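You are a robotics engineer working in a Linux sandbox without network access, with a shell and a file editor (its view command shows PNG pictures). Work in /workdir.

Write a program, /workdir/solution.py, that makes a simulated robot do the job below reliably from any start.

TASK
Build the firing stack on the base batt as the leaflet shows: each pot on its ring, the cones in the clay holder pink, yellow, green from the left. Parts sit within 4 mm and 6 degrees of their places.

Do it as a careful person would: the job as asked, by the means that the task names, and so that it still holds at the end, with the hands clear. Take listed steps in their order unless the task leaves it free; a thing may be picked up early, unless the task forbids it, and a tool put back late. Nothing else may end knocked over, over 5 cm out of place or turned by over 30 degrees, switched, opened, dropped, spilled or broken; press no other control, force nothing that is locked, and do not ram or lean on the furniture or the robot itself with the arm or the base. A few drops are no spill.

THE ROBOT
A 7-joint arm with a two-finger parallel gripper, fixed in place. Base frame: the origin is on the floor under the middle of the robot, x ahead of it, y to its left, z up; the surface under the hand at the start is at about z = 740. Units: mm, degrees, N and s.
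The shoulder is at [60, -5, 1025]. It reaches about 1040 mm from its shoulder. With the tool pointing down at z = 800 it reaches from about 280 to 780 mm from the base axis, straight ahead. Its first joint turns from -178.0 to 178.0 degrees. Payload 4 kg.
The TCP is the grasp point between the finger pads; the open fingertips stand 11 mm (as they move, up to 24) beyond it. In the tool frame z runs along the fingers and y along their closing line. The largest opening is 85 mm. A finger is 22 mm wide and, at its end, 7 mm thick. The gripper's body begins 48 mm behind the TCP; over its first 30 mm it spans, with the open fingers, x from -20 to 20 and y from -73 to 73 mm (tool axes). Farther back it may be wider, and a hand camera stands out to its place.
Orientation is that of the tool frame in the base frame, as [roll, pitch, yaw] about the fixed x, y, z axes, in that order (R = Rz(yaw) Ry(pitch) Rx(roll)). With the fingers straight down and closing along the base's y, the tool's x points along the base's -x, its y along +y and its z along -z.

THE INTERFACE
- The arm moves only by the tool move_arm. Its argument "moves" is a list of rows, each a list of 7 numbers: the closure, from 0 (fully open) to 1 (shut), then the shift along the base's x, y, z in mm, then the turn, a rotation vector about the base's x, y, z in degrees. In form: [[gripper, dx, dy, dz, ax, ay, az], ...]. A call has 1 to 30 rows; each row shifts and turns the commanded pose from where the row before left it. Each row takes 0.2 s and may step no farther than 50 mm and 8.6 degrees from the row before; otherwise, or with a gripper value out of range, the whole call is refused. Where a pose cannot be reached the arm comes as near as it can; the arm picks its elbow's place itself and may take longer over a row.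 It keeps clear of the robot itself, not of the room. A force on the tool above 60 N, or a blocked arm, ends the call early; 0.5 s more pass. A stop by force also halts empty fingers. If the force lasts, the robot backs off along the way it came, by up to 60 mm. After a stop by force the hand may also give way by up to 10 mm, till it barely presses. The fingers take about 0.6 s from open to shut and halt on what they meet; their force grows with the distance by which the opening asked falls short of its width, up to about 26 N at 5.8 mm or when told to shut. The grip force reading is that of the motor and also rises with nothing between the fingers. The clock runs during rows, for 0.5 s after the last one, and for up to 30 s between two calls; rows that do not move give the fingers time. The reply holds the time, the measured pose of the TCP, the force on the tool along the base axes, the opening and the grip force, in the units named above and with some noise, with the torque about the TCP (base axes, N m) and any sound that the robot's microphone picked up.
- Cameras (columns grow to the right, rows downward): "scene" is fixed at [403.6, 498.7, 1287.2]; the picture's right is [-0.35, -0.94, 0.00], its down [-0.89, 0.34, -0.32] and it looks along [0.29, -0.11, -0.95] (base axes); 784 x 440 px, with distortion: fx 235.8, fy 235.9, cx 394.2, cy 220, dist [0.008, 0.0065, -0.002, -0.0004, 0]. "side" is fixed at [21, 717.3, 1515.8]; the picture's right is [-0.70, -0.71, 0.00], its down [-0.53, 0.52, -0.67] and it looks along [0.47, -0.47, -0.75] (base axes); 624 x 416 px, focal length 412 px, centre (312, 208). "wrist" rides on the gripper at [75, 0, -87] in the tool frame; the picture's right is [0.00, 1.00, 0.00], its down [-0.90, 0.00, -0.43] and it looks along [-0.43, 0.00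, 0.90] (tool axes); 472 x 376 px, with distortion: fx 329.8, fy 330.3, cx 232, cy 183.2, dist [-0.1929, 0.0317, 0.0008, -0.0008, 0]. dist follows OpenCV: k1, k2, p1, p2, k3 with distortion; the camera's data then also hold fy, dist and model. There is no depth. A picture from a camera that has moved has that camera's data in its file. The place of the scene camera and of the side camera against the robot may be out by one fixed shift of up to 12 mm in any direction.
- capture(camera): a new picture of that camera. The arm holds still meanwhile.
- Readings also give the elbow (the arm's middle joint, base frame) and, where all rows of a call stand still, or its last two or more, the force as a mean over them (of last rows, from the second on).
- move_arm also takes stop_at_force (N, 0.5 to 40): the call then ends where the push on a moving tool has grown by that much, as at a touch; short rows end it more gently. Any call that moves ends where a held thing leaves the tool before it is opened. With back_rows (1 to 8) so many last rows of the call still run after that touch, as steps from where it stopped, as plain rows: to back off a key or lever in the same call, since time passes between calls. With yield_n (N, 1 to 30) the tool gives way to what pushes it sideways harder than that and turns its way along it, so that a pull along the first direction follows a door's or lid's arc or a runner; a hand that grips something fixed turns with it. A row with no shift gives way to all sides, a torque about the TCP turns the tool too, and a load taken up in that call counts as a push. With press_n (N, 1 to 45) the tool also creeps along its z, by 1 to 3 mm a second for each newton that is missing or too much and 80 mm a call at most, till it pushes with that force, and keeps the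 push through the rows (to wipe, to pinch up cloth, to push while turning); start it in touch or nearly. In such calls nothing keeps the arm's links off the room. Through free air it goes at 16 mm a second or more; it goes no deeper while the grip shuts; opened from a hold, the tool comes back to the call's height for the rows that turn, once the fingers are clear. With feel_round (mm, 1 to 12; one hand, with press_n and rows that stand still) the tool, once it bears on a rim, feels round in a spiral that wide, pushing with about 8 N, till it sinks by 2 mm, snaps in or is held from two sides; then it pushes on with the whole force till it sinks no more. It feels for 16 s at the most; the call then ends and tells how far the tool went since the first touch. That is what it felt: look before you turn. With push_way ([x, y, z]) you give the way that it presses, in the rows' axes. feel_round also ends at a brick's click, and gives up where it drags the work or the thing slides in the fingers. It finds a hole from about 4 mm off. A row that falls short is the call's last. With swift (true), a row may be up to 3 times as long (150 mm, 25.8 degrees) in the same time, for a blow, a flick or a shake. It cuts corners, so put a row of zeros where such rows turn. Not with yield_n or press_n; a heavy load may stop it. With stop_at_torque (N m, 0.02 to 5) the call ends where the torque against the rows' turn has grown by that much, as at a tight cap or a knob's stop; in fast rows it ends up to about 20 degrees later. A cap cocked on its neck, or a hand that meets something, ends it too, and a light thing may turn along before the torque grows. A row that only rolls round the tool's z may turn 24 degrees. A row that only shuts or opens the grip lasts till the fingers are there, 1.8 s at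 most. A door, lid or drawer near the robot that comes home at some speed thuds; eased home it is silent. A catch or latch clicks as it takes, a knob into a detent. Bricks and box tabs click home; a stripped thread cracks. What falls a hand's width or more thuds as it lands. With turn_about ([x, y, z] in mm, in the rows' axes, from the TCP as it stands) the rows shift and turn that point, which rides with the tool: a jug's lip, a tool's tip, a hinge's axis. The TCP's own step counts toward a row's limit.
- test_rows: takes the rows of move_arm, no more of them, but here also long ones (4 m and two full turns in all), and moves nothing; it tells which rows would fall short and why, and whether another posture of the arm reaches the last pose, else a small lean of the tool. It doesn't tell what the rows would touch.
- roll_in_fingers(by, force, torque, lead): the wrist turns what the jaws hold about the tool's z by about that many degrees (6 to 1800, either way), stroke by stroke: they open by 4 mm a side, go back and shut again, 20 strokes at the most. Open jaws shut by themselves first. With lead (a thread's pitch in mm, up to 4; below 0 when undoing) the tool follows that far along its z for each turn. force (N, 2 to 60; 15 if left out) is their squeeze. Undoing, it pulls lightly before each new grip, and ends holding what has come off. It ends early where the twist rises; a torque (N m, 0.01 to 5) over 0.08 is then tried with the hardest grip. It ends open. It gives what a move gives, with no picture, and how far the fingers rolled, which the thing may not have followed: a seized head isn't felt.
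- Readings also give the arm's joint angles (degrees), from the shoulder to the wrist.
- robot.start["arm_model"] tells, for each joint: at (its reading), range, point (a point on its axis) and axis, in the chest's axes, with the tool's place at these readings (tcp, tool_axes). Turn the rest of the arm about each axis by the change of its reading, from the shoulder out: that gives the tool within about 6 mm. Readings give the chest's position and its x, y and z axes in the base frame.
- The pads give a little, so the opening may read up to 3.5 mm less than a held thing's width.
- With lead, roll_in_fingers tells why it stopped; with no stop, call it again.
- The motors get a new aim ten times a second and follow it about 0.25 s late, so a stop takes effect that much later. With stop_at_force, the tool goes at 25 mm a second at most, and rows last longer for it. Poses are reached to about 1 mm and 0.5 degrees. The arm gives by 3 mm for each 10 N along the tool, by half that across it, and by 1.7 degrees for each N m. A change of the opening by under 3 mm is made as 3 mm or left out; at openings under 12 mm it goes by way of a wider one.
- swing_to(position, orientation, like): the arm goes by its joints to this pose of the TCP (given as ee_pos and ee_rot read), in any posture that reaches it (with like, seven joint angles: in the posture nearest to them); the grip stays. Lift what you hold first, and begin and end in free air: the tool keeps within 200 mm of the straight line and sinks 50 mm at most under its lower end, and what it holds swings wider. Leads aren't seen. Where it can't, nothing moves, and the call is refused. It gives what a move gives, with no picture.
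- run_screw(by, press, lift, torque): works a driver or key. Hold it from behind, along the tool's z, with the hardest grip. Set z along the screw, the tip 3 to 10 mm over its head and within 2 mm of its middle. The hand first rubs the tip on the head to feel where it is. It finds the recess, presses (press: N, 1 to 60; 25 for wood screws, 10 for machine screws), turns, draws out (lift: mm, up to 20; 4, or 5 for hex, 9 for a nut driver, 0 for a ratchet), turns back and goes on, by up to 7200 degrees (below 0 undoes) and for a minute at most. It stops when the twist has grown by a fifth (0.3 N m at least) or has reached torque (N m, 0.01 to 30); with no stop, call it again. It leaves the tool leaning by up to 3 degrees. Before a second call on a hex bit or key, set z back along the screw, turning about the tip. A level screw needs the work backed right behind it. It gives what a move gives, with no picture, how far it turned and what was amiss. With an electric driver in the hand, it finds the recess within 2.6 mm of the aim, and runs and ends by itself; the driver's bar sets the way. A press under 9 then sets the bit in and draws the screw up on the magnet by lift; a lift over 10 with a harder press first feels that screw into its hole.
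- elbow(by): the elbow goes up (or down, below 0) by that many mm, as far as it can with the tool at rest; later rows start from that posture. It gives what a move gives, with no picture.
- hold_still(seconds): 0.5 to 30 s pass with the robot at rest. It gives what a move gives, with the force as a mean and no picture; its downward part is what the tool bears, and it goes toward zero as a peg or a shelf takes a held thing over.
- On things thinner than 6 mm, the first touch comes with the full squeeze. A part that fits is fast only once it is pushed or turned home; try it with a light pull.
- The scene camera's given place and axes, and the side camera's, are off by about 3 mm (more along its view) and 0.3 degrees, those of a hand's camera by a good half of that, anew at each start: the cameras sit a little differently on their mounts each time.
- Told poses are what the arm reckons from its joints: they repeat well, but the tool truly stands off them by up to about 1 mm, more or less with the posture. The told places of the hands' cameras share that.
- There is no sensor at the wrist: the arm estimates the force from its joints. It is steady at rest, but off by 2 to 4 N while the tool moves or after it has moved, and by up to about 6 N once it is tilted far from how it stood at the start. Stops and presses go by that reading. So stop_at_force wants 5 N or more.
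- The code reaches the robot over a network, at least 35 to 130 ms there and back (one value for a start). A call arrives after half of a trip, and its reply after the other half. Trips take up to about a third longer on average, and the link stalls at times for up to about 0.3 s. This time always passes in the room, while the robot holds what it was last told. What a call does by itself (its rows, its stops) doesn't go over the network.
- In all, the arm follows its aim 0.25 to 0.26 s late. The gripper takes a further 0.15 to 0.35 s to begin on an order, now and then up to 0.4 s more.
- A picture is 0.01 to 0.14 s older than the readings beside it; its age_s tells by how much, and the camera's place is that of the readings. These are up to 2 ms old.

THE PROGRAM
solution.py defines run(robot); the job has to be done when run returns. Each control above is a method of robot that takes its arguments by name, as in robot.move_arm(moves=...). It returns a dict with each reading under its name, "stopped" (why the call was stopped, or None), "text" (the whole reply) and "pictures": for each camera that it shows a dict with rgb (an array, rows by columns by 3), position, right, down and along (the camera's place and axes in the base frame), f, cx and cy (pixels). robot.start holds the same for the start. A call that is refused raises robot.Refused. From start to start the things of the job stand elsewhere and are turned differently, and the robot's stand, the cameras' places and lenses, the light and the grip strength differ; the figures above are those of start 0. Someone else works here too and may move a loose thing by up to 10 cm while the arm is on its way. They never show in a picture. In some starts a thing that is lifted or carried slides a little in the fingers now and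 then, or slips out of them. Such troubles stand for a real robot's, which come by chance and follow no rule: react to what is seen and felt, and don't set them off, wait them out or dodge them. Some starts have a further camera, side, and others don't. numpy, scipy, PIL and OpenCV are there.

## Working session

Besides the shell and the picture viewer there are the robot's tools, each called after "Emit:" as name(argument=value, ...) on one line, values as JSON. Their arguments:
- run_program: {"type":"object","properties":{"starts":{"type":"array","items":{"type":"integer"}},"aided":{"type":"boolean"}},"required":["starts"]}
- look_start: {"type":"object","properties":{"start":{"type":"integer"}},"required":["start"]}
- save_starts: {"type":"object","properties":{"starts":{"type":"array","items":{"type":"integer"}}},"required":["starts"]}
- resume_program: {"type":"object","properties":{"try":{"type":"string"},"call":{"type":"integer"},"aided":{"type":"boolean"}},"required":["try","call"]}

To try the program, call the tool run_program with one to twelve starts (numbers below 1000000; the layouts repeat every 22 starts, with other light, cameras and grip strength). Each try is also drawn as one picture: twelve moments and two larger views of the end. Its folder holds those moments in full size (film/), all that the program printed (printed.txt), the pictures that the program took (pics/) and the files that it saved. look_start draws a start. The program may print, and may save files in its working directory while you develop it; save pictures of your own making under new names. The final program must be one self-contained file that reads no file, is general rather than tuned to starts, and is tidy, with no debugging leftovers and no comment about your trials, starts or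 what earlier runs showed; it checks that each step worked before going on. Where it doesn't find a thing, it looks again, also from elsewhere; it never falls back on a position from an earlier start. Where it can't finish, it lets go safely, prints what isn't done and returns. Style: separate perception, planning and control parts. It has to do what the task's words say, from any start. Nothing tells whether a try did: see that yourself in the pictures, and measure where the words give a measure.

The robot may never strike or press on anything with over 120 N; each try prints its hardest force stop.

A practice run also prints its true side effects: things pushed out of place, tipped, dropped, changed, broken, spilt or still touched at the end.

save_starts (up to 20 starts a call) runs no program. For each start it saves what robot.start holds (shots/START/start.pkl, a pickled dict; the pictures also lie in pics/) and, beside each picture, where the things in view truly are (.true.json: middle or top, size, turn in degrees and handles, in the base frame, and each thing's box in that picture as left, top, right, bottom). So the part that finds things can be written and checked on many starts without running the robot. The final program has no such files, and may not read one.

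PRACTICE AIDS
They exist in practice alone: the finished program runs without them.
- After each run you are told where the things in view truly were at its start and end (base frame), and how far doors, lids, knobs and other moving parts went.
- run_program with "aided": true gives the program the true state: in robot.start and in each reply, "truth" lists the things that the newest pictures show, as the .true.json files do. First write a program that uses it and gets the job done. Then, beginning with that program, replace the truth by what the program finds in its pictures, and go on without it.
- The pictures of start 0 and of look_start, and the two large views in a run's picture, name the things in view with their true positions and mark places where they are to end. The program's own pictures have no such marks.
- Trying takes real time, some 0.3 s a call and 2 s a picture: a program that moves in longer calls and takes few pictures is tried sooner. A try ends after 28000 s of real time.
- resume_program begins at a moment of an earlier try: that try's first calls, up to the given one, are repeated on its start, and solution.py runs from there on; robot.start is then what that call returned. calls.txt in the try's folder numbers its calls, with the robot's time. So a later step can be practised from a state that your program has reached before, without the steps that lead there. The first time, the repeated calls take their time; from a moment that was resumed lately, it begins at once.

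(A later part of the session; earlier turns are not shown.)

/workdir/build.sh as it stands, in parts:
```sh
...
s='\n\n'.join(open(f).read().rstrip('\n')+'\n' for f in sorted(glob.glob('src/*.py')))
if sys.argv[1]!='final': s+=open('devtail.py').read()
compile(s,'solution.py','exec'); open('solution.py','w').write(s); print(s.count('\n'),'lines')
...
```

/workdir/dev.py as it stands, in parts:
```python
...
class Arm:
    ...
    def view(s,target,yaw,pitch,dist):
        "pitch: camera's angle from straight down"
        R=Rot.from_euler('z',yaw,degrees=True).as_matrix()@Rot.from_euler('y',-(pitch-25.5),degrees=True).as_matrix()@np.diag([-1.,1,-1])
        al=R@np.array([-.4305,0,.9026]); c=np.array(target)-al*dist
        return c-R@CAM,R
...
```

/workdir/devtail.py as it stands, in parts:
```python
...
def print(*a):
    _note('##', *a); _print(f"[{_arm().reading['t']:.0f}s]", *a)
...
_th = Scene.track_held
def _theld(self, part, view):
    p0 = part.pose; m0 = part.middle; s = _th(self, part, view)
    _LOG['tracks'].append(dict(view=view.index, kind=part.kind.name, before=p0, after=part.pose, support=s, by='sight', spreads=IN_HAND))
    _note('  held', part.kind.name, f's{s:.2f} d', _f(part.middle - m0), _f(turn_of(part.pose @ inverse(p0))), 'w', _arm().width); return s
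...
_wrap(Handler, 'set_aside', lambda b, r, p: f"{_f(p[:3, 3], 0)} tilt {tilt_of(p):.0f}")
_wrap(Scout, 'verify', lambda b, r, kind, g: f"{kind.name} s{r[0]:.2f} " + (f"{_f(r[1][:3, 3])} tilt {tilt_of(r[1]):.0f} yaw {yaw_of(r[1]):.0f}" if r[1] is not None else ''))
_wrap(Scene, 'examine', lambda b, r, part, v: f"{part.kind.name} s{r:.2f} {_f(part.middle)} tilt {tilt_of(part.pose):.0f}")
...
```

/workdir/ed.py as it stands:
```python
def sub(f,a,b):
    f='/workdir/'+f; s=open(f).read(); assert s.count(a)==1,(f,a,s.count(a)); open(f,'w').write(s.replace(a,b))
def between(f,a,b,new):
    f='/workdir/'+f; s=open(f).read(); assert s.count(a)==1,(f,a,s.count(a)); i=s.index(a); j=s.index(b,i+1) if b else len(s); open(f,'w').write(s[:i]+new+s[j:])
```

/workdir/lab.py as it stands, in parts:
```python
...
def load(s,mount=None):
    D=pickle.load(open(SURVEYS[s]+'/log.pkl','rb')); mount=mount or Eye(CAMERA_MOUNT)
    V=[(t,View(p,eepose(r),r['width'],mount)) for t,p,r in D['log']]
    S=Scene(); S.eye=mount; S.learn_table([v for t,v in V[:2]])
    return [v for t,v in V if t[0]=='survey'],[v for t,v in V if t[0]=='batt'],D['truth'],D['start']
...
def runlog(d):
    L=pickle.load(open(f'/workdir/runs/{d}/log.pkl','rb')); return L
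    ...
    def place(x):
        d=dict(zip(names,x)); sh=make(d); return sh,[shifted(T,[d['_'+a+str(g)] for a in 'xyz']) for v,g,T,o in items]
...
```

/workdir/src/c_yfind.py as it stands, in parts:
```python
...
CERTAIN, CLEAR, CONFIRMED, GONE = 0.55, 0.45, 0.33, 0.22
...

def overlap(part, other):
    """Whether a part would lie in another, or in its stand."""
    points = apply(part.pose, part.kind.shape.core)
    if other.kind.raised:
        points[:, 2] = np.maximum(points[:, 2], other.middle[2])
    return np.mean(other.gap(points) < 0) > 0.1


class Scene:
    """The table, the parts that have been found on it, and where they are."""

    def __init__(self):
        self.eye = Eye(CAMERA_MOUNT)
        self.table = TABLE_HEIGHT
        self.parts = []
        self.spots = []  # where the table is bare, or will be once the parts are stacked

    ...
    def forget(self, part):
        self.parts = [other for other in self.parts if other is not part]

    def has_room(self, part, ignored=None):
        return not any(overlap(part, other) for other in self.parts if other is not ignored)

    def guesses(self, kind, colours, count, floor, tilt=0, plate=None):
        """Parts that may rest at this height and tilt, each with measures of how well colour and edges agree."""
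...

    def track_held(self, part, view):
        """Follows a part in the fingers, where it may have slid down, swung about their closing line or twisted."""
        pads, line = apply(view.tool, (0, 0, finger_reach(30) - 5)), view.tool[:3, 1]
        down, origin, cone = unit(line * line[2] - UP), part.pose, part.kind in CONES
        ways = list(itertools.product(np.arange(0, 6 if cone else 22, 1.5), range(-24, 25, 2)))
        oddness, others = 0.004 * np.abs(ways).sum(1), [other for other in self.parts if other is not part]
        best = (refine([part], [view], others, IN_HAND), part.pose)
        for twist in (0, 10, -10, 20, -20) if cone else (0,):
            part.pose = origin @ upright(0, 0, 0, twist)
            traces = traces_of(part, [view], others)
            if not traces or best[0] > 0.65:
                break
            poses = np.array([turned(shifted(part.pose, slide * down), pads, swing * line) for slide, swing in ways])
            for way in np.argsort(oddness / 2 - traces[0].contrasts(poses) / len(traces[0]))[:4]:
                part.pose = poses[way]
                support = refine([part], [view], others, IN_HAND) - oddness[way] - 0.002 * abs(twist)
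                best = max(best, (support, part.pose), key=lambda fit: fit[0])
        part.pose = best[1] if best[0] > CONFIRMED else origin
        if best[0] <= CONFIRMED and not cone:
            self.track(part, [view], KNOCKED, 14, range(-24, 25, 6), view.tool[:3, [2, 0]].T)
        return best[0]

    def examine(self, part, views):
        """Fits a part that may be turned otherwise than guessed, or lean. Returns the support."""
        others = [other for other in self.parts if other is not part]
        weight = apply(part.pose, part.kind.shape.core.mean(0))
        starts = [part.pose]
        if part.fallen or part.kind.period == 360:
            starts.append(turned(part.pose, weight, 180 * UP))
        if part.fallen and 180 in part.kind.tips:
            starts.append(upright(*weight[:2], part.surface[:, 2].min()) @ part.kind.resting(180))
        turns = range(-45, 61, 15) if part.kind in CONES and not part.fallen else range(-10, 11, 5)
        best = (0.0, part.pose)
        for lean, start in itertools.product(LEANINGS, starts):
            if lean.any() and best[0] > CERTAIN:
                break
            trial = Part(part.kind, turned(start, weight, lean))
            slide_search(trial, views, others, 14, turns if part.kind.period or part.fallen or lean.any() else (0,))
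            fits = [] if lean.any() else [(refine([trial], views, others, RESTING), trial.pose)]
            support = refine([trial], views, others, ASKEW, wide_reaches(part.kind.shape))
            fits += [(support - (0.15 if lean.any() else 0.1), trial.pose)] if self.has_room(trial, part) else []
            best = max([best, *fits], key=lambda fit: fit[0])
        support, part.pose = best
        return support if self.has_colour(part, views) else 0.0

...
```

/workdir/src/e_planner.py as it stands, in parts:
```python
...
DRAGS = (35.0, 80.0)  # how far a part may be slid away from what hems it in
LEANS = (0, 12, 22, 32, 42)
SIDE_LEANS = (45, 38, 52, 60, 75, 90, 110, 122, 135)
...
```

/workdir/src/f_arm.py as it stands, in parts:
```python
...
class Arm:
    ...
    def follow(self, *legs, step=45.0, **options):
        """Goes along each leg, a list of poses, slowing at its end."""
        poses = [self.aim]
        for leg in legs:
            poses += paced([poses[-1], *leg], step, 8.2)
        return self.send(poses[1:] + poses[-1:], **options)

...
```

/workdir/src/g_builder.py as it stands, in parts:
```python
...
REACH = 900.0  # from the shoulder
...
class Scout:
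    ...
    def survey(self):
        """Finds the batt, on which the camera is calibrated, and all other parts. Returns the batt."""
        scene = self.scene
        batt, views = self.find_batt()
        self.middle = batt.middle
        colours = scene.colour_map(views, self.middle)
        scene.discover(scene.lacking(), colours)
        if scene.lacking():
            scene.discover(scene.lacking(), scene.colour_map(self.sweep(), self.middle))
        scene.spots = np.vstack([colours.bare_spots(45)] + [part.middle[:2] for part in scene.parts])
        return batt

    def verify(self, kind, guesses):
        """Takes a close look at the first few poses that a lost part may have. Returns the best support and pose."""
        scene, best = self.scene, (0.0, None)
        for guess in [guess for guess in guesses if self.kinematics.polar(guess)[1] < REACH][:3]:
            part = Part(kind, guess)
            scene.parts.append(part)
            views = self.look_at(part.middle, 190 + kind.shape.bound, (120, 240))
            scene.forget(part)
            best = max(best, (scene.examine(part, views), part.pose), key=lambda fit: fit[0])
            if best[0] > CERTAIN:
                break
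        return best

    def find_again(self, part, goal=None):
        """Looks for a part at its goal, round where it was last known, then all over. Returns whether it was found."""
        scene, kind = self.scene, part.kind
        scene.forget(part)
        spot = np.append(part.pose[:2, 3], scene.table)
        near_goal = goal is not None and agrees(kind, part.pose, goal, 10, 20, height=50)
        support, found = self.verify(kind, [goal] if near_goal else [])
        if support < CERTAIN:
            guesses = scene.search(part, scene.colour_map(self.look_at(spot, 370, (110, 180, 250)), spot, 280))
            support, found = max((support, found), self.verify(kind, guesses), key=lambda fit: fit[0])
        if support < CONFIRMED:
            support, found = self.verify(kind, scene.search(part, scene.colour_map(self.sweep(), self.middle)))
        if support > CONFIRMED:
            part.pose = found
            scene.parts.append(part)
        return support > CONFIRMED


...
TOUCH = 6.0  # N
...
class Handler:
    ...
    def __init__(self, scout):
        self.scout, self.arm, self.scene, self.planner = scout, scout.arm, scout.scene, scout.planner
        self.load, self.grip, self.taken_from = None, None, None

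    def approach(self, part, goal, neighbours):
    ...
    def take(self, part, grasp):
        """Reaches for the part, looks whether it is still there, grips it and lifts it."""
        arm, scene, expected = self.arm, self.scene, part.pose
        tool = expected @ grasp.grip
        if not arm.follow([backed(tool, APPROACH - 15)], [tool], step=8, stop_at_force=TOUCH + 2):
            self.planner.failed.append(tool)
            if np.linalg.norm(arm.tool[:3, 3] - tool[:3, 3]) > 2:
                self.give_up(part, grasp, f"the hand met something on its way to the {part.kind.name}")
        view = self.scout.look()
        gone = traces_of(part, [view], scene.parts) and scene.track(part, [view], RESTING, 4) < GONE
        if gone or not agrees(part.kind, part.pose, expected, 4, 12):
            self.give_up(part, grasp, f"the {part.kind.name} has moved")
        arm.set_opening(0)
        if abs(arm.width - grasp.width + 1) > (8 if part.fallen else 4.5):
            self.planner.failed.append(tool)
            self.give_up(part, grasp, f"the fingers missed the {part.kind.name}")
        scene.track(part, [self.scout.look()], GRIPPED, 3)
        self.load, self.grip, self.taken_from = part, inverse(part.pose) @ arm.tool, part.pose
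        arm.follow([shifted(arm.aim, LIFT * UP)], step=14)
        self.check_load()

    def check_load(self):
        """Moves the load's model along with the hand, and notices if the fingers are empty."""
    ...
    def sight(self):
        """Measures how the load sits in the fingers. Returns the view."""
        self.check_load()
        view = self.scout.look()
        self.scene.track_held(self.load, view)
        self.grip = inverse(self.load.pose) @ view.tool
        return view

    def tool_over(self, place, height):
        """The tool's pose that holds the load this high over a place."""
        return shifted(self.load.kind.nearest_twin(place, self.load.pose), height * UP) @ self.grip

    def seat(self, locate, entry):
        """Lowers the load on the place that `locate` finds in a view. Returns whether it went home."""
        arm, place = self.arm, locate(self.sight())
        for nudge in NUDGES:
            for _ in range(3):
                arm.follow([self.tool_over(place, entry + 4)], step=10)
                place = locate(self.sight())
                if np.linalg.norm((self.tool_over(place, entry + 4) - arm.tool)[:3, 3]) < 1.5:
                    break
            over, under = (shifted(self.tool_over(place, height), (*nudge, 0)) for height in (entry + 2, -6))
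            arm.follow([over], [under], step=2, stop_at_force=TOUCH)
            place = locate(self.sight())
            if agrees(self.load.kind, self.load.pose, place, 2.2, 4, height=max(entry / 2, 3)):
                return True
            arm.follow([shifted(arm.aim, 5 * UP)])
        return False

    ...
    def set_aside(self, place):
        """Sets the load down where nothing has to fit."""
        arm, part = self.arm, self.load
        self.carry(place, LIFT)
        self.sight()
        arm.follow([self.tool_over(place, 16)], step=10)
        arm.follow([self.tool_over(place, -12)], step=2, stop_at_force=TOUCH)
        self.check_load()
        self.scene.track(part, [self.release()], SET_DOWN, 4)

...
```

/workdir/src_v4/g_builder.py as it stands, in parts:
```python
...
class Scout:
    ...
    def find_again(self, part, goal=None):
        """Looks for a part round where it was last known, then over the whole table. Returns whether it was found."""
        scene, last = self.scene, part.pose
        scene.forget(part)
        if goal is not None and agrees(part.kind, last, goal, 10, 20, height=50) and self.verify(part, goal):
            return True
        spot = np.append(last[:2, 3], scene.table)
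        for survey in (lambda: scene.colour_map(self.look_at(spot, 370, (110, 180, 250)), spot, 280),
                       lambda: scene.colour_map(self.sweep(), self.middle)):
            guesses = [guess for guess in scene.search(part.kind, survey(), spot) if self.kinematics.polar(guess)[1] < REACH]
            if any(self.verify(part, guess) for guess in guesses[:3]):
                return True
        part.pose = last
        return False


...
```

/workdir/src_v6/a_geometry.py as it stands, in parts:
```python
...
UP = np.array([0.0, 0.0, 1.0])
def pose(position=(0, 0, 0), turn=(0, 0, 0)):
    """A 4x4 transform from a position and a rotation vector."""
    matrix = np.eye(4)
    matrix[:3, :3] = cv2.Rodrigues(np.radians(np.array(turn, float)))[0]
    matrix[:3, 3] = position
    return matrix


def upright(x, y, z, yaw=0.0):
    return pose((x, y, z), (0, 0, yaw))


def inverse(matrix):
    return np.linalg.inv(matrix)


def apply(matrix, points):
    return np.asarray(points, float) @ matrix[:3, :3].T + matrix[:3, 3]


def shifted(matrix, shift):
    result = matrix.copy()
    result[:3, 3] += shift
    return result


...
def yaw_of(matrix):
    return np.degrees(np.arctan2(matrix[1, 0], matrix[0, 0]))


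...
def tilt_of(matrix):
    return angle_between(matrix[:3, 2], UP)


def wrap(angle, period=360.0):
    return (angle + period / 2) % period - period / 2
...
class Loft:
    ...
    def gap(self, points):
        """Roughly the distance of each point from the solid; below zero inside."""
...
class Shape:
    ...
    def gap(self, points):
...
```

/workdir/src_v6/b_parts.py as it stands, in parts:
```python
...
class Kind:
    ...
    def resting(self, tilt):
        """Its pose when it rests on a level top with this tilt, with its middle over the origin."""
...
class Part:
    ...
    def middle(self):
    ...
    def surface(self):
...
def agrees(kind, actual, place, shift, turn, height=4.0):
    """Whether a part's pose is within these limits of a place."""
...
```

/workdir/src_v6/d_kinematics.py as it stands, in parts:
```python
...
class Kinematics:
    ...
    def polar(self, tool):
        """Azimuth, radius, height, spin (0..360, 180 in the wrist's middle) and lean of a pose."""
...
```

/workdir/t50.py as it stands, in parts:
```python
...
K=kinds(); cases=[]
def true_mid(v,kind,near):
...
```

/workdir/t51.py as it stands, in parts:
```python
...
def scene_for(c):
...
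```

```bash
cd /workdir; python3 ev.py 038 | cut -c1-220; awk '$1>180 && $1<1400' runs/038_start4415/notes.txt | cut -c1-200 | grep -v "stack ok\|track take\|  held\|track locate\|track inspect\|INSP True\|inspect open" | head -120
```

```text
038_start4404 15 firincone0[0.7 1.3 0. ] slottshel1[-0.   1.4  0. ] saltlid0[-0.3  1.3  0. ] yaw 1.0 tilt 0.0
038_start4406 15 tallprop2[ 1.7 -0.2  0. ] tallprop0[0.7 1.4 0. ] shortprop0[0.7 1.4 0. ] yaw 1.0 tilt 0.0
038_start4408 15 shortprop0[-1.2  0.9  0. ] tallprop1[-0.7 -1.   0. ] conehold0[-0.3  1.   0. ] yaw 1.0 tilt 0.0
038_start4415 15 slottshel1[-1.5  2.8  0. ] shortprop0[-0.7  2.4  0. ] saltlid0[0.2 1.8 0. ] yaw 1.0 tilt 0.0
038_start55000 15 shortprop0[0.  1.4 0. ] tallprop0[1.  0.4 0. ] shortprop1[-1.  -0.4  0. ] yaw 0.0 tilt 0.0
038_start55002 15 slottshel1[-1.  2.  0.] firincone2[-1.9  0.6  0. ] firincone1[-1.7  0.2  0. ] yaw 1.0 tilt 0.0
038_start55012 15 slottshel1[-1.1  0.9  0. ] shortprop1[-1.2 -0.2  0. ] shortprop0[-1.   0.8  0. ] yaw 1.0 tilt 0.0
038_start55017 15 firincone0[2.  0.6 0. ] firincone2[1.  1.7 0. ] firincone1[1.3 1.3 0. ] yaw 1.0 tilt 0.0
038_start66000 15 firincone0[ 1.4 -0.8  0. ] tallprop0[1.  0.4 0. ] shortprop1[-1.  -0.4  0. ] yaw 0.0 tilt 0.0
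038_start66002 15 shortprop2[0.6 1.2 0. ] firincone2[0.9 0.9 0. ] conehold0[0.2 0.8 0. ] yaw 1.0 tilt 0.0
038_start66007 15 firincone2[-2.3  0.2  0. ] slottshel1[-0.6  2.2  0. ] shortprop0[-0.2  1.9  0. ] yaw 0.0 tilt 0.0
038_start770016 15 tallprop0[-0.3 -1.2  0. ] shortprop1[-0.1  1.2  0. ] slottshel0[-0.7  0.7  0. ] yaw 1.0 tilt 0.0
 189.4 v51  search jar [('(969 154 740)', 0), ('(947 165 766)', 90), ('(716 184 782)', 180)] [7s cpu]
 202.7 v53  examine jar s0.37 (706.6 186.8 741.3) tilt 164 [10s cpu]
 202.7 v53  verify jar s0.37 (712.5 185.8 761.5) tilt 164 yaw 2 [11s cpu]
 202.7 v53  find_again True jar (712.5 185.8 761.5) tilt 164 [18s cpu]
 202.7 v53  stopover jar None 
 202.7 v53  stopover jar None 
 202.7 v53  stopover jar None 
 202.7 v53  stopover jar None 
 202.7 v53  stopover jar None 
 202.7 v53  stopover jar None 
 202.7 v53  stopover jar None 
 202.7 v53  stopover jar None 
 202.7 v53  stopover jar None 
 217.7 v54    track approach jar ok s0.76 d (-0.1 -0.7 0.0) (-0.0 -0.0 0.4)
 223.4 v54    move STOP stopped in row 13: the force on the tool changed left (-0.4 -0.6 -3.9) F (-1.9 -1.3 1.6) w 0.0 
 231.2 v54  drag jar (777.8 232.0 761.5) F (0.2 0.0 -0.6) 
 231.2 v54  verify jar s0.00  
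 240.8 v57  search jar [('(971 153 740)', 0), ('(975 151 782)', 180), ('(948 163 766)', 90)] 
 250.4 v59  examine jar s0.29 (774.8 235.6 748.3) tilt 151 [10s cpu]
 266.1 v61  examine jar s0.17 (776.3 231.8 760.8) tilt 0 
 266.1 v61  verify jar s0.29 (777.8 225.9 766.7) tilt 151 yaw 180 [16s cpu]
 311.9 v75  search jar [('(971 155 740)', 0), ('(947 159 766)', 90), ('(778 234 782)', 180)] [8s cpu]
 326.1 v77  examine jar s0.30 (775.9 231.7 760.8) tilt 180 [11s cpu]
 342.2 v79  examine jar s0.19 (776.3 231.8 760.8) tilt 0 
 354.1 v81  examine jar s0.30 (793.2 449.7 765.6) tilt 98 [13s cpu]
 354.1 v81  verify jar s0.30 (775.9 231.7 781.8) tilt 180 yaw 10 [30s cpu]
 354.1 v81  find_again False jar (777.8 232.0 761.5) tilt 164 [58s cpu]
 354.1 v81  ## Setback: the jar was not found.
 354.1 v81  verify jar s0.00  
 376.3 v84  search jar [('(971 153 740)', 0), ('(948 164 766)', 90), ('(776 232 782)', 180)] 
 385.7 v86  examine jar s0.31 (776.2 231.7 760.8) tilt 180 [11s cpu]
 402.5 v88  examine jar s0.18 (776.4 231.5 760.8) tilt 0 
 402.5 v88  verify jar s0.31 (776.2 231.7 781.8) tilt 180 yaw -10 [17s cpu]
 431.2 v95  ELBOW 3.7s (-79 42 92 73 -44 103 -52) (-116 22 7 72 -3 87 -88) z 1330.9 1415.9 tool (-0.2 0.0 -0.2) (-0.1 -0.1 -0.0) w 85.1 85.1 None []
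 449.6 v102 search jar [('(948 154 766)', 90), ('(974 157 740)', 0), ('(780 234 782)', 180)] [8s cpu]
 460.6 v102 ELBOW 11.0s (-26 43 -84 70 44 101 56) (-2 23 -21 71 8 88 84) z 1337.1 1412.1 tool (0.1 -0.5 -0.2) (-0.1 -0.2 0.0) w 85.1 85.1 None []
 467.7 v104 examine jar s0.32 (779.9 231.8 765.5) tilt 165 [10s cpu]
 483.1 v106 examine jar s0.18 (776.0 231.6 760.7) tilt 0 
 494.8 v108 examine jar s0.00 (911.4 120.8 792.5) tilt 90 [12s cpu]
 494.8 v108 verify jar s0.32 (785.3 232.4 785.7) tilt 165 yaw -180 [27s cpu]
 494.8 v108 find_again False jar (777.8 232.0 761.5) tilt 164 [56s cpu]
 514.9 v110 verify jar s0.00  
 524.4 v113 search jar [('(971 153 740)', 0), ('(975 151 782)', 180), ('(776 231 782)', 180)] 
 533.5 v115 examine jar s0.31 (776.9 227.5 747.2) tilt 150 [9s cpu]
 548.4 v117 examine jar s0.18 (776.1 231.7 760.8) tilt 0 
 548.4 v117 verify jar s0.31 (773.9 237.6 765.3) tilt 150 yaw 14 [15s cpu]
 593.7 v131 search jar [('(780 234 782)', 180), ('(773 428 766)', 90), ('(778 232 740)', 0)] [8s cpu]
 610.2 v133 examine jar s0.31 (776.1 231.4 760.7) tilt 180 [10s cpu]
 626.1 v135 examine jar s0.25 (783.8 439.3 766.5) tilt 99 [12s cpu]
 644.5 v137 examine jar s0.19 (776.3 231.8 760.7) tilt 0 
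 644.5 v137 verify jar s0.31 (776.1 231.4 781.7) tilt 180 yaw 5 [27s cpu]
 644.5 v137 find_again False jar (777.8 232.0 761.5) tilt 164 [54s cpu]
 644.5 v137 verify jar s0.00  
 657.4 v140 search jar [('(971 153 740)', 0), ('(975 151 782)', 180), ('(948 164 766)', 90)] 
 666.7 v142 examine jar s0.34 (777.5 227.7 747.1) tilt 150 [10s cpu]
 681.9 v144 examine jar s0.19 (776.0 231.7 760.8) tilt 0 
 681.9 v144 verify jar s0.34 (774.1 237.7 765.3) tilt 150 yaw 179 [16s cpu]
 681.9 v144 find_again True jar (774.1 237.7 765.3) tilt 150 [19s cpu]
 681.9 v144 stopover jar None 
 681.9 v144 stopover jar None 
 681.9 v144 stopover lid (np.float64(0.5), '(563 -470 740)') 
 690.8 v145   track approach lid LOST s0.00 d (0.0 0.0 0.0) (0.0 0.0 0.0)
 690.8 v145 verify lid s0.00  
 701.0 v148 search lid [('(971 154 740)', 0), ('(981 149 740)', 0)] 
 701.0 v148 verify lid s0.00  
 733.6 v158 ELBOW 2.2s (-106 48 57 34 -41 109 -75) (-115 44 20 33 -15 104 -85) z 1301.0 1324.0 tool (-0.7 0.0 0.1) (-0.0 -0.0 0.1) w 84.8 84.8 None []
 742.8 v162 search lid [('(971 155 740)', 0)] 
 742.8 v162 verify lid s0.00  
 742.8 v162 find_again False lid (708.8 185.7 740.1) tilt 0 
 742.8 v162 ## Setback: the lid was not found.
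 751.0 v164 stopover jar None 
 751.0 v164 stopover jar None 
 751.0 v164 make_room jar 
 751.0 v164 ## Setback: no grasp suits the jar.
 751.0 v164 verify jar s0.00  
 760.5 v167 search jar [('(970 153 740)', 0), ('(974 151 782)', 180), ('(947 163 766)', 90)] 
 769.4 v169 examine jar s0.32 (775.9 231.7 760.8) tilt 180 [9s cpu]
 783.3 v171 examine jar s0.19 (775.7 231.7 760.7) tilt 0 
 783.3 v171 verify jar s0.32 (775.9 231.7 781.8) tilt 180 yaw 170 [14s cpu]
 826.0 v185 search jar [('(947 157 766)', 90), ('(973 156 740)', 0), ('(781 234 782)', 180)] [8s cpu]
 841.5 v187 examine jar s0.30 (776.2 231.5 760.8) tilt 180 [10s cpu]
 856.1 v189 examine jar s0.34 (776.7 232.3 743.1) tilt 171 [11s cpu]
 872.3 v191 examine jar s0.16 (775.7 231.6 760.7) tilt 0 
 872.3 v191 verify jar s0.34 (773.8 233.8 763.9) tilt 171 yaw 1 [26s cpu]
 872.3 v191 find_again True jar (773.8 233.8 763.9) tilt 171 [52s cpu]
 885.1 v193 stopover jar None 
 885.1 v193 stopover jar None 
 885.1 v193 stopover jar None 
 885.1 v193 stopover jar None 
 885.1 v193 stopover jar None 
 885.1 v193 stopover jar None 
 885.1 v193 stopover jar None 
 885.1 v193 stopover jar None 
 885.1 v193 stopover jar None 
 885.1 v193 make_room jar 
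 885.1 v193 ## Setback: no grasp suits the jar.
 885.1 v193 verify jar s0.00  
 896.1 v196 search jar [('(970 153 740)', 0), ('(974 152 782)', 180), ('(776 232 782)', 180)] 
 905.3 v198 examine jar s0.31 (777.5 227.7 747.9) tilt 148 [10s cpu]
 920.6 v200 examine jar s0.19 (775.9 231.7 760.8) tilt 0 
 920.6 v200 verify jar s0.31 (773.3 237.9 765.7) tilt 148 yaw 1 [16s cpu]
 965.6 v214 search jar [('(771 427 766)', 90), ('(760 402 766)', 90), ('(780 235 782)', 180)] [8s cpu]
 975.4 v214 ELBOW 9.8s (-12 42 -59 53 36 100 69) (4 33 -16 54 9 94 85) z 1341.0 1376.9 tool (0.2 0.1 0.6) (-0.0 0.0 0.0) w 84.8 84.8 None []
 982.7 v216 examine jar s0.26 (782.3 437.9 768.0) tilt 99 [12s cpu]
 999.8 v218 examine jar s0.00 (782.1 390.4 762.9) tilt 102 [12s cpu]
1017.4 v220 examine jar s0.30 (777.2 227.3 747.9) tilt 148 [9s cpu]
1017.4 v220 verify jar s0.30 (774.6 238.1 765.7) tilt 148 yaw 13 [33s cpu]
1017.4 v220 find_again False jar (773.8 233.8 763.9) tilt 171 [61s cpu]
1034.6 v222 verify jar s0.00  
1044.0 v225 search jar [('(971 153 740)', 0), ('(975 151 782)', 180), ('(947 164 766)', 90)] 
1053.1 v227 examine jar s0.35 (776.6 229.1 745.0) tilt 179 [10s cpu]
1068.1 v229 examine jar s0.18 (776.0 231.7 760.8) tilt 0 
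1068.1 v229 verify jar s0.35 (776.6 228.6 766.0) tilt 179 yaw 10 [15s cpu]
1068.1 v229 find_again True jar (776.6 228.6 766.0) tilt 179 [18s cpu]
1068.1 v229 stopover jar None 
1068.1 v229 stopover jar None 
1068.1 v229 stopover jar (np.float64(10.1), '(406 -534 766)') [21s cpu]
1097.9 v230   track approach jar ok s0.41 d (-3.1 -4.2 -0.0) (0.0 0.0 0.5)
1097.9 v230 stopover jar None 
1097.9 v230 stopover jar (np.float64(10.1), '(406 -534 766)') [22s cpu]
```

```bash
cd /workdir && awk '$1>75 && $1<270' runs/038_start55002/notes.txt | cut -c1-170 | grep -v "stack ok\|track locate\|track inspect\|INSP True\|inspect open" | head -90
```

```text
  78.0 v20    track build cone holder ok s0.86 d (-0.1 -0.2 0.3) (0.1 -0.2 0.1)
  78.0 v20  build holder (-0.6 0.2 1.3)(0.0 0.1 -0.2) 
  81.5 v21    track approach pink cone ok s0.54 d (-2.5 0.6 0.0) (0.0 0.0 -3.3)
  85.4 v22    track take pink cone ok s0.51 d (-0.1 -0.1 0.0) (-0.0 0.0 0.2)
  86.9 v23    track take pink cone ok s0.50 d (0.1 0.0 0.0) (-0.1 -0.2 -0.4)
  88.6 v23  take pink cone w 14.8 cost 2.0 lean 32 polar (-31 812 816 146) q (-17 67 21 44 3 45 -45) 
  91.5 v24    held pink cone s0.46 d (-0.3 -0.2 -4.5) (0.4 -1.3 0.7) w 14.8
  93.3 v25    held pink cone s0.63 d (-0.2 -0.0 0.0) (-0.1 0.5 -0.1) w 14.8
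  97.2 v26    held pink cone s0.66 d (0.0 0.0 -0.0) (-0.0 0.0 0.1) w 14.8
  99.7 v27    held pink cone s0.59 d (-0.1 -0.0 0.0) (0.0 -0.1 -0.2) w 14.8
 103.5 v28    held pink cone s0.60 d (0.1 0.1 -0.0) (-0.1 0.1 -0.2) w 14.8
 106.2 v29    held pink cone s0.58 d (-0.1 -0.0 0.0) (0.1 -0.3 0.4) w 14.8
 110.0 v30    held pink cone s0.65 d (0.1 0.0 -0.0) (-0.0 0.1 0.1) w 14.8
 112.7 v31    held pink cone s0.58 d (-0.1 -0.0 0.0) (0.0 -0.1 -0.2) w 14.8
 116.5 v32    held pink cone s0.62 d (0.1 0.0 -0.0) (-0.0 0.1 -0.1) w 14.8
 119.0 v33    held pink cone s0.58 d (-0.2 -0.1 0.0) (0.0 0.1 -0.1) w 14.8
 123.0 v34    held pink cone s0.58 d (0.0 -0.0 -0.0) (0.0 0.1 0.5) w 14.8
 125.6 v35    held pink cone s0.62 d (0.0 0.0 0.0) (0.0 -0.1 -0.0) w 14.8
 129.4 v36    held pink cone s0.58 d (0.1 0.1 -0.0) (-0.1 0.1 -0.1) w 14.8
 130.6 v36  seat False 
 130.6 v36  ## Setback: the pink cone does not go home.
 134.6 v37    held pink cone s0.78 d (-0.2 0.2 0.0) (0.0 -0.1 -0.1) w 14.8
 139.8 v37    move STOP stopped in row 15: the force on the tool changed left (-0.8 0.2 -7.6) F (-0.6 -1.9 1.2) w 14.8 
 142.9 v38    track set_aside pink cone ok s0.60 d (0.3 -0.5 0.2) (0.2 0.4 -0.5)
 142.9 v38  set_aside (756 -429 740) tilt 0 
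 155.0 v41    track approach pink cone ok s0.57 d (-0.6 -0.2 0.0) (0.0 -0.0 -0.1)
 158.9 v42    track take pink cone ok s0.35 d (-0.4 -0.4 0.0) (0.0 -0.0 0.5)
 160.4 v43    track take pink cone ok s0.35 d (-1.3 1.7 0.0) (0.4 -0.3 0.9)
 162.0 v43  take pink cone w 16.6 cost 2.0 lean 22 polar (-32 814 812 206) q (-38 74 -12 25 1 62 31) 
 165.4 v44    held pink cone s0.54 d (0.2 -0.1 0.0) (0.2 0.1 -1.0) w 16.6
 167.3 v45    held pink cone s0.56 d (0.1 0.1 0.1) (0.2 -0.1 0.1) w 16.6
 171.1 v46    held pink cone s0.57 d (0.2 -0.1 0.0) (-0.5 -0.4 0.7) w 16.6
 173.7 v47    held pink cone s0.61 d (-0.0 0.2 -0.1) (2.4 -1.3 0.1) w 16.6
 177.6 v48    held pink cone s0.41 d (0.1 -0.0 0.1) (-2.0 1.1 0.1) w 16.6
 180.2 v49    held pink cone s0.57 d (0.2 0.5 0.0) (1.1 -0.4 0.4) w 16.6
 184.0 v50    held pink cone s0.54 d (-0.2 -0.6 0.2) (-1.5 0.4 -0.1) w 16.6
 186.7 v51    held pink cone s0.53 d (0.2 0.6 0.0) (1.3 -0.4 0.2) w 16.6
 190.5 v52    held pink cone s0.45 d (-0.2 -0.6 0.2) (-1.5 0.4 -0.2) w 16.6
 193.2 v53    held pink cone s0.55 d (0.3 0.7 0.0) (1.5 -0.5 0.2) w 16.6
 197.1 v54    held pink cone s0.44 d (-0.3 -0.6 0.2) (-1.3 0.5 -0.4) w 16.6
 199.7 v55    held pink cone s0.53 d (0.3 0.7 0.0) (1.4 -0.6 0.5) w 16.6
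 203.5 v56    held pink cone s0.36 d (-0.3 -0.2 0.1) (-0.2 0.4 -1.0) w 16.6
 203.5 v56  seat True 
 207.2 v57    track build pink cone ok s0.94 d (0.2 1.2 0.2) (0.5 -0.0 1.0)
 207.2 v57  ## Setback: the pink cone does not sit right.
 218.7 v60    track approach pink cone ok s0.74 d (-1.5 3.3 0.0) (0.0 0.0 -0.6)
 222.6 v61    track take pink cone ok s0.49 d (-3.5 4.3 0.0) (-0.0 0.0 0.9)
 225.3 v61  ## Setback: the pink cone has moved.
 232.4 v63  examine pink cone s0.61 (547.9 -247.8 790.6) tilt 0 
 232.4 v63  verify pink cone s0.61 (547.9 -247.8 761.6) tilt 0 yaw -140 
 232.4 v63  find_again True pink cone (547.9 -247.8 761.6) tilt 0 
 243.8 v66    track approach yellow cone ok s0.51 d (-1.4 -0.2 0.0) (0.0 -0.0 -0.3)
 247.8 v67    track take yellow cone ok s0.66 d (-0.9 -0.1 0.1) (0.0 -0.0 -0.3)
 249.0 v68    track take yellow cone ok s0.54 d (0.8 0.1 0.0) (0.2 -0.5 -0.4)
 250.7 v68  take yellow cone w 15.5 cost 1.0 lean 12 polar (-21 712 817 198) q (-30 60 -18 53 14 57 13) 
 255.2 v69    held yellow cone s0.76 d (0.1 0.2 0.0) (0.3 -0.1 -0.4) w 15.5
 256.9 v70    held yellow cone s0.75 d (-0.0 -0.0 0.1) (-0.0 0.0 -0.3) w 15.5
 260.6 v70    move STOP stopped in row 14: the force on the tool changed left (-0.4 0.7 -5.2) F (0.1 -1.2 1.2) w 15.5 
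 260.6 v71    held yellow cone s0.76 d (0.1 0.4 0.1) (0.8 -0.1 -0.6) w 15.5
 260.6 v71  seat True 
 263.7 v72    track build yellow cone ok s0.88 d (-0.3 -0.9 -0.2) (-0.9 0.4 0.2)
 263.7 v72  build yellow cone (-1.1 -0.5 -1.0)(0.2 -0.0 -0.8) 
 268.6 v73    track approach green cone ok s0.52 d (-1.2 1.5 -0.0) (0.0 -0.0 0.9)
```

```bash
cd /workdir && awk '$1>1097 && $1<1750' runs/038_start4415/notes.txt | cut -c1-170 | grep  "##\|take [a-z ]* w\|find_again\|drag\|set_aside (\| build" | grep -v track | head -40; cat > t59.py <<'E'
from t50 import *
d=sys.argv[1]; L=runlog(d); a,b=int(sys.argv[2]),int(sys.argv[3])
for t in L['tracks']:
    if a<=t['view']<=b and (t['kind'][-4:]=='cone' or t['kind']=='cone holder' and t['view']%3==0):
        e=L['views'][t['view']]; m=apply(t['after'],K[t['kind']].shape.middle); tm=true_mid(e,t['kind'],m)
        if tm: print(t['view'],e['t'],t['by'],t['kind'],f"s{t['support']:.2f}",'est',m.round(1),'err',(m-tm[0]).round(1),'tilt',tm[1],round(tilt_of(t['after']),1),'tool',e['tool'][:3,3].round(1),'w',e['opening'])
for m in L['moves']:
    r=m['reading']
    if L['views'][a]['t']<r['t']<L['views'][b]['t'] and m['options']: print(r['t'],m['ok'],r['ft_force'],r['ee_pos'],m['target'][:3,3].round(1))
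E
python3 t59.py 038_start55002 21 33; python3 t59.py 038_start55002 41 49
```

```text
1130.9 v233 ## Setback: the jar slipped out of the fingers.
1163.9 v240 find_again True jar (779.2 246.0 765.3) tilt 150 [19s cpu]
1178.3 v242 ## Setback: no grasp suits the jar.
1309.8 v269 find_again False jar (779.2 246.0 765.3) tilt 150 [57s cpu]
1433.9 v296 find_again True jar (967.3 153.7 788.1) tilt 179 [40s cpu]
1474.2 v299 take jar w 50.4 cost 5.2 lean 135 polar (10 914 799 180) q (5 75 -16 38 27 23 -14) STOPOVER 
1488.3 v301 set_aside (370 -555 766) tilt 90 
1504.5 v304 take jar w 52.0 cost 1.5 lean 52 polar (-59 630 794 269) q (-48 68 -16 52 51 83 54) STOPOVER 
1515.6 v306 set_aside (388 -545 740) tilt 0 
1549.1 v312 find_again True jar (389.1 -543.9 782.1) tilt 180 [8s cpu]
1572.1 v315 take jar w 50.8 cost 4.4 lean 122 polar (-60 632 791 244) q (-107 75 -46 77 -20 42 110) STOPOVER 
1583.6 v317 set_aside (406 -534 766) tilt 90 
1599.0 v320 take jar w 51.7 cost 1.6 lean 45 polar (-59 633 795 89) q (-76 69 6 52 -49 82 -54) STOPOVER 
1609.9 v322 set_aside (388 -545 740) tilt 0 
1622.5 v325 take jar w 51.1 cost 0.1 lean 0 polar (-59 636 801 209) q (-58 57 4 59 -3 64 31) 
1634.1 v329 build jar (0.8 -0.8 0.8)(-0.1 -0.6 -0.0) [56s cpu]
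1646.6 v332 take vase w 49.1 cost 0.0 lean 0 polar (-60 416 811 180) q (-51 34 13 111 -12 36 12) 
1657.4 v336 build vase (0.1 -0.8 0.7)(-0.4 -0.3 -0.0) 
1716.0 v355 find_again True lid (781.8 240.2 742.1) tilt 0 
1726.6 v358 take lid w 17.6 cost 1.8 lean 12 polar (18 756 810 177) q (20 67 5 38 -4 63 -2) 
1737.8 v362 build lid (0.7 -0.3 0.8)(-0.0 0.0 0.0) 
1749.4 v365 take tall prop w 26.8 cost 1.1 lean 22 polar (25 804 844 185) q (23 65 -2 38 -1 55 7) 
21 81.5 approach pink cone s0.54 est [ 755.8 -428.7  768.8] err [-0.3  1.8 -0.2] tilt 0 0.0 tool [ 738.7 -392.9  842.6] w 38.5
21 81.5 is_gone green cone s0.58 est [ 800.9 -359.9  769. ] err [ 0.2  1.7 -0. ] tilt 0 0.0 tool [ 738.7 -392.9  842.6] w 38.5
22 85.4 take pink cone s0.51 est [ 755.8 -428.7  768.8] err [-0.4  1.7 -0.2] tilt 0 0.0 tool [ 753.  -422.6  788.4] w 38.5
23 86.9 take pink cone s0.50 est [ 755.8 -428.7  768.8] err [-0.3  1.8 -0.2] tilt 0 0.2 tool [ 753.  -422.7  788.8] w 14.8
24 91.5 sight pink cone s0.46 est [ 547.3 -247.6  823. ] err [-1.4  0.  -5. ] tilt 0 1.5 tool [ 541.  -248.2  847.4] w 14.8
24 91.5 locate cone holder s0.75 est [ 524.5 -268.8  764.1] err [-0.5  0.2  1.1] tilt 0 0.1 tool [ 541.  -248.2  847.4] w 14.8
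25 93.3 sight pink cone s0.63 est [ 546.5 -247.9  804. ] err [-1.3  0.7 -5. ] tilt 1 0.2 tool [ 540.8 -248.3  828.5] w 14.8
26 97.2 sight pink cone s0.66 est [ 546.7 -248.5  785.6] err [-1.   0.1 -4.4] tilt 1 0.3 tool [ 541.  -248.9  810.1] w 14.8
27 99.7 sight pink cone s0.59 est [ 546.2 -249.   803.8] err [-1.6 -0.4 -5.2] tilt 1 0.4 tool [ 540.4 -249.7  828.3] w 14.8
27 99.7 locate cone holder s0.60 est [ 523.7 -270.2  763.9] err [-1.3 -1.2  0.9] tilt 0 0.1 tool [ 540.4 -249.7  828.3] w 14.8
28 103.5 sight pink cone s0.60 est [ 545.3 -248.9  785.4] err [-1.4 -0.2 -4.6] tilt 1 0.3 tool [ 539.4 -249.6  809.9] w 14.8
29 106.2 sight pink cone s0.58 est [ 545.3 -248.6  804.4] err [-1.4  0.  -4.6] tilt 1 0.5 tool [ 539.5 -249.3  828.9] w 14.8
30 110.0 sight pink cone s0.65 est [ 545.9 -249.2  785.5] err [-0.8  0.4 -4.5] tilt 1 0.3 tool [ 540.1 -249.7  810.1] w 14.8
30 110.0 locate cone holder s0.71 est [ 523.5 -270.2  764. ] err [-1.5 -0.2  1. ] tilt 0 0.1 tool [ 540.1 -249.7  810.1] w 14.8
31 112.7 sight pink cone s0.58 est [ 544.9 -250.   804.2] err [-0.9 -0.3 -4.8] tilt 1 0.1 tool [ 539.2 -250.5  828.8] w 14.8
32 116.5 sight pink cone s0.62 est [ 544.9 -248.8  785.6] err [-0.9 -0.2 -4.4] tilt 1 0.2 tool [ 539.1 -249.4  810.2] w 14.8
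33 119.0 sight pink cone s0.58 est [ 545.  -249.   804.3] err [-1.7  0.6 -4.7] tilt 1 0.2 tool [ 539.3 -249.6  828.8] w 14.8
33 119.0 locate cone holder s0.74 est [ 523.3 -269.6  764.1] err [-0.7  0.4  1.1] tilt 0 0.1 tool [ 539.3 -249.6  828.8] w 14.8
85.4 True [-0.6, -2.0, 0.6] [753.0, -422.6, 788.4] [ 753.  -422.7  788.4]
97.2 True [-0.5, -1.7, 2.0] [541.0, -248.9, 810.1] [ 540.9 -248.4  809.6]
103.5 True [0.6, -2.5, 0.6] [539.4, -249.6, 809.9] [ 539.4 -249.7  809.5]
110.0 True [0.5, -1.7, 0.1] [540.1, -249.7, 810.1] [ 539.7 -250.1  809.6]
116.5 True [0.7, -2.4, 0.1] [539.1, -249.4, 810.2] [ 538.8 -249.7  809.8]
41 155.0 approach pink cone s0.57 est [ 756.6 -429.6  764.5] err [-0.6  0.9 -4.5] tilt 0 0.3 tool [ 728.6 -428.1  844.5] w 39.6
41 155.0 is_gone green cone s0.90 est [ 801.  -360.4  769. ] err [0.3 1.2 0. ] tilt 0 0.1 tool [ 728.6 -428.1  844.5] w 39.6
42 158.9 take pink cone s0.35 est [ 756.2 -430.   764.5] err [-1.   0.5 -4.5] tilt 0 0.3 tool [ 751.7 -428.7  784.1] w 39.6
43 160.4 take pink cone s0.35 est [ 754.7 -428.4  764.6] err [-2.5  1.  -4.4] tilt 0 0.7 tool [ 751.6 -428.6  784.1] w 16.6
44 165.4 sight pink cone s0.54 est [ 544.7 -247.4  828.4] err [-1.  -1.8 -4.6] tilt 1 0.6 tool [ 543.5 -250.4  847.9] w 16.6
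45 167.3 sight pink cone s0.56 est [ 545.2 -248.5  803.8] err [-0.5 -2.  -4.2] tilt 1 0.6 tool [ 543.9 -251.5  823.2] w 16.6
45 167.3 locate cone holder s0.70 est [ 523.8 -270.6  764.3] err [ 0.8 -0.6  1.3] tilt 0 0.1 tool [ 543.9 -251.5  823.2] w 16.6
46 171.1 sight pink cone s0.57 est [ 545.9 -250.1  785.7] err [-0.8 -2.5 -4.3] tilt 1 0.8 tool [ 544.5 -252.7  805.1] w 16.6
47 173.7 sight pink cone s0.61 est [ 545.8 -249.9  804.3] err [-1.  -2.3 -4.7] tilt 1 3.0 tool [ 544.4 -253.   823.8] w 16.6
48 177.6 sight pink cone s0.41 est [ 545.5 -249.4  786.3] err [-0.3 -1.8 -3.7] tilt 3 2.3 tool [ 544.5 -251.6  805.8] w 16.6
48 177.6 locate cone holder s0.78 est [ 524.8 -269.7  764.2] err [-0.2 -0.7  1.2] tilt 0 0.1 tool [ 544.5 -251.6  805.8] w 16.6
49 180.2 sight pink cone s0.57 est [ 546.4 -248.6  804.8] err [-0.3 -2.1 -4.2] tilt 1 1.1 tool [ 544.9 -252.   824.2] w 16.6
158.9 True [-0.3, -1.4, 0.3] [751.7, -428.7, 784.1] [ 752.  -429.2  784.3]
171.1 True [0.0, -0.6, 1.2] [544.5, -252.7, 805.1] [ 544.2 -252.6  804.8]
177.6 True [0.6, -0.2, -0.1] [544.5, -251.6, 805.8] [ 544.5 -251.7  804.9]
```

```bash
cd /workdir && python3 - <<'E'
from ed import *
# slide of a cone bounded by the narrowing of the grip
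sub('src/c_yfind.py','''    def track_held(self, part, view):
        """Follows a part in the fingers, where it may have slid down, swung about their closing line or twisted."""
''','''    def track_held(self, part, view, narrowing):
        """Follows a part in the fingers, where it may have slid down, swung about their closing line or twisted.

        A cone tapers, so it cannot have slid farther than the narrowing of the grip allows.
        """
''')
sub('src/c_yfind.py','''        ways = list(itertools.product(np.arange(0, 6 if cone else 22, 1.5), range(-24, 25, 2)))
''','''        slides = np.arange(0, np.clip(5 * narrowing + 0.5, 0.5, 7) if cone else 22, 1.5)
        ways = list(itertools.product(slides, range(-24, 25, 2)))
''')
sub('src/g_builder.py','''        self.load, self.grip, self.taken_from = None, None, None
''','''        self.load, self.grip, self.width, self.taken_from = None, None, 0.0, None
''')
sub('src/g_builder.py','''        self.load, self.grip, self.taken_from = part, inverse(part.pose) @ arm.tool, part.pose
''','''        self.load, self.grip, self.width, self.taken_from = part, inverse(part.pose) @ arm.tool, arm.width, part.pose
''')
sub('src/g_builder.py','''        self.scene.track_held(self.load, view)
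        self.grip = inverse(self.load.pose) @ view.tool
        return view
''','''        if self.scene.track_held(self.load, view, self.width - self.arm.width) > CLEAR:
            self.width = self.arm.width
        self.grip = inverse(self.load.pose) @ view.tool
        return view
''')
sub('src/g_builder.py','''    def seat(self, locate, entry):''','''    def lower(self, place, height, nudge=(0, 0)):
        """Lowers the load from this height till it touches. Then it is not below its place, whatever was seen."""
        over, under = (shifted(self.tool_over(place, level), (*nudge, 0)) for level in (height, -12))
        touched = not self.arm.follow([over], [under], step=2, stop_at_force=TOUCH)
        self.check_load()
        if touched:
            self.load.pose = shifted(self.load.pose, max(place[2, 3] - self.load.pose[2, 3], 0) * UP)
            self.grip = inverse(self.load.pose) @ self.arm.tool

    def seat(self, locate, entry):''')
sub('src/g_builder.py','''            over, under = (shifted(self.tool_over(place, height), (*nudge, 0)) for height in (entry + 2, -6))
            arm.follow([over], [under], step=2, stop_at_force=TOUCH)
''','''            self.lower(place, entry + 2, nudge)
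''')
sub('src/g_builder.py','''        arm.follow([self.tool_over(place, -12)], step=2, stop_at_force=TOUCH)
        self.check_load()
''','''        self.lower(place, 16)
''')
# far parts
sub('src/e_planner.py','LEANS = (0, 12, 22, 32, 42)','LEANS = (0, 12, 22, 32, 42, 52)')
sub('src/g_builder.py','''    def verify(self, kind, guesses):
        """Takes a close look at the first few poses that a lost part may have. Returns the best support and pose."""
        scene, best = self.scene, (0.0, None)
        for guess in [guess for guess in guesses if self.kinematics.polar(guess)[1] < REACH][:3]:
''','''    def verify(self, lost, guesses):
        """Takes a close look at the first few poses that a lost part may have. Returns the best support and pose."""
        scene, kind, best = self.scene, lost.kind, (0.0, None)
        likely = [guess for guess in guesses
                  if self.kinematics.polar(guess)[1] < REACH or np.linalg.norm((guess - lost.pose)[:2, 3]) < 130]
        for guess in likely[:3]:
''')
s=open('src/g_builder.py').read().replace('self.verify(kind,','self.verify(part,').replace('''        scene, kind = self.scene, part.kind
        scene.forget(part)
        spot''','''        scene = self.scene
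        scene.forget(part)
        spot''').replace('agrees(kind, part.pose, goal, 10, 20','agrees(part.kind, part.pose, goal, 10, 20'); open('src/g_builder.py','w').write(s)
# implausible fits
between('src/c_yfind.py','def overlap(part, other):','class Scene','''def overlap(part, other):
    """Whether a part would lie in another or in its stand, or would swallow it."""
    points = apply(part.pose, part.kind.shape.core)
    if other.kind.raised:
        points[:, 2] = np.maximum(points[:, 2], other.middle[2])
    swallowed = part.kind.shape.solids[0].gap(apply(inverse(part.pose) @ other.pose, other.kind.shape.core)) < 0
    return np.mean(other.gap(points) < 0) > 0.1 or swallowed.mean() > 0.5


''')
sub('src/c_yfind.py','''    def has_room(self, part, ignored=None):
        return not any(''','''    def has_room(self, part, ignored=None):
        if part.surface[:, 2].min() < self.table - 5:
            return False
        return not any(''')
sub('src/c_yfind.py','''            starts.append(upright(*weight[:2], part.surface[:, 2].min()) @ part.kind.resting(180))
''','''            starts += [upright(*weight[:2], part.surface[:, 2].min()) @ part.kind.resting(tilt) for tilt in (0, 180)]
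''')
s=open('devtail.py').read()
s=s.replace("def _theld(self, part, view):","def _theld(self, part, view, *a):").replace("s = _th(self, part, view)","s = _th(self, part, view, *a)").replace('''lambda b, r, kind, g: f"{kind.name} s''','''lambda b, r, p, g: f"{p.kind.name} s''')
open('devtail.py','w').write(s)
E
./build.sh
cat > t60.py <<'E'
from t51 import *
def job(i):
    c=C[i]; S,v,load=scene_for(c); out={}; e=c['entry']
    t=min([t for t in e['truth'] if t['name']=='firing cone'],key=lambda t:np.linalg.norm(np.array(t['centre'])-c['truth'][0]))
    nar=W[c['run']][c['view']-1]-e['opening']
    for n,x in (('free',1.1),('bound',nar)):
        load.pose=c['before']; s=S.track_held(load,v,x); er=load.middle-c['truth'][0]
        out[n]=(np.hypot(*er[:2]),abs(er[2]),abs(tilt_of(load.pose)-c['truth'][1]),abs(wrap(t['yaw']-yaw_of(load.pose),120)),s)
    return out,(c['run'],c['view'],round(wrap(t['yaw']-yaw_of(c['before']),120)),round(nar,1),round(c['e0'][2],1))
idx=[i for i,c in enumerate(C) if c['first'] and c['kind'][-4:]=='cone']
W={r:[v['opening'] for v in runlog(r)['views']] for r in {C[i]['run'] for i in idx}}
R=Pool(2).map(job,idx); print(len(R))
for n in R[0][0]:
    A=np.array([r[0][n] for r in R]); print(n,A.mean(0),'bad',((A[:,0]>2.5)|(A[:,1]>3)|(A[:,2]>4)|(A[:,3]>7)).sum())
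for o,tag in R:
    if any(a[0]>2.5 or a[1]>2 or a[2]>4 or a[3]>7 for a in o.values()) or abs(tag[2])>4 or tag[3]>.3: print(tag,*[np.round(a,2) for a in o.values()])
E
OMP_NUM_THREADS=1 python3 t50.py 031 032 033 034 035 036 037 038 | tail -1; OMP_NUM_THREADS=1 python3 t60.py
```

```text
2074 lines
3192
232
free [1.08 0.54 0.47 0.4  0.78] bad 4
bound [1.06 0.51 0.46 0.4  0.78] bad 3
('032_start2203', 153, -7, 0.0, np.float64(2.4)) [0.32 2.23 0.05 2.54 0.8 ] [0.32 2.23 0.05 2.54 0.8 ]
('032_start2203', 158, -3, 0.0, np.float64(2.2)) [0.55 2.23 0.6  0.45 0.59] [0.55 2.23 0.6  0.45 0.59]
('033_start3307', 35, 0, 0.8, np.float64(3.1)) [0.61 3.01 0.48 0.12 0.66] [0.61 3.01 0.48 0.12 0.66]
('033_start3308', 73, 0, 0.0, np.float64(-2.2)) [1.01 2.19 0.2  0.1  0.89] [1.01 2.19 0.2  0.1  0.89]
('033_start3308', 78, 0, 0.0, np.float64(-0.2)) [2.67 0.02 0.24 0.51 0.86] [2.67 0.02 0.24 0.51 0.86]
('034_start3308', 119, 1, 0.3, np.float64(2.1)) [1.22 2.07 0.44 0.33 0.74] [1.22 2.07 0.44 0.33 0.74]
('035_start1102', 38, -6, 1.2, np.float64(2.4)) [0.31 0.88 0.14 0.45 0.88] [0.81 2.09 0.73 0.95 0.85]
('035_start1104', 128, -1, 0.4, np.float64(0.6)) [0.58 0.64 0.62 0.69 0.85] [0.58 0.64 0.62 0.69 0.85]
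('035_start1109', 31, -5, 0.5, np.float64(2.3)) [1.03 2.35 0.32 2.34 0.83] [1.03 2.35 0.32 2.34 0.83]
('035_start1109', 38, 8, 0.7, np.float64(3.2)) [0.55 1.59 0.39 0.1  0.82] [0.55 1.59 0.39 0.1  0.82]
('036_start1102', 24, 14, 1.2, np.float64(1.5)) [1.46 1.71 0.67 2.44 0.6 ] [1.46 1.71 0.67 2.44 0.6 ]
('036_start1104', 33, -1, 0.4, np.float64(0.8)) [0.13 0.57 0.09 0.38 0.92] [0.13 0.57 0.09 0.38 0.92]
('038_start4415', 42, 1, 0.6, np.float64(1.2)) [1.88 1.01 0.17 0.39 0.74] [1.88 1.01 0.17 0.39 0.74]
('038_start55002', 24, 0, 0.0, np.float64(-0.6)) [1.39 5.03 1.47 0.34 0.46] [1.07 0.69 1.12 0.32 0.47]
('038_start55002', 44, 0, 0.0, np.float64(-4.6)) [2.05 4.59 0.36 1.03 0.54] [2.05 4.59 0.36 1.03 0.54]
('038_start66000', 28, -9, 0.8, np.float64(2.4)) [0.49 0.71 0.45 0.18 0.73] [0.49 0.71 0.45 0.18 0.73]
```

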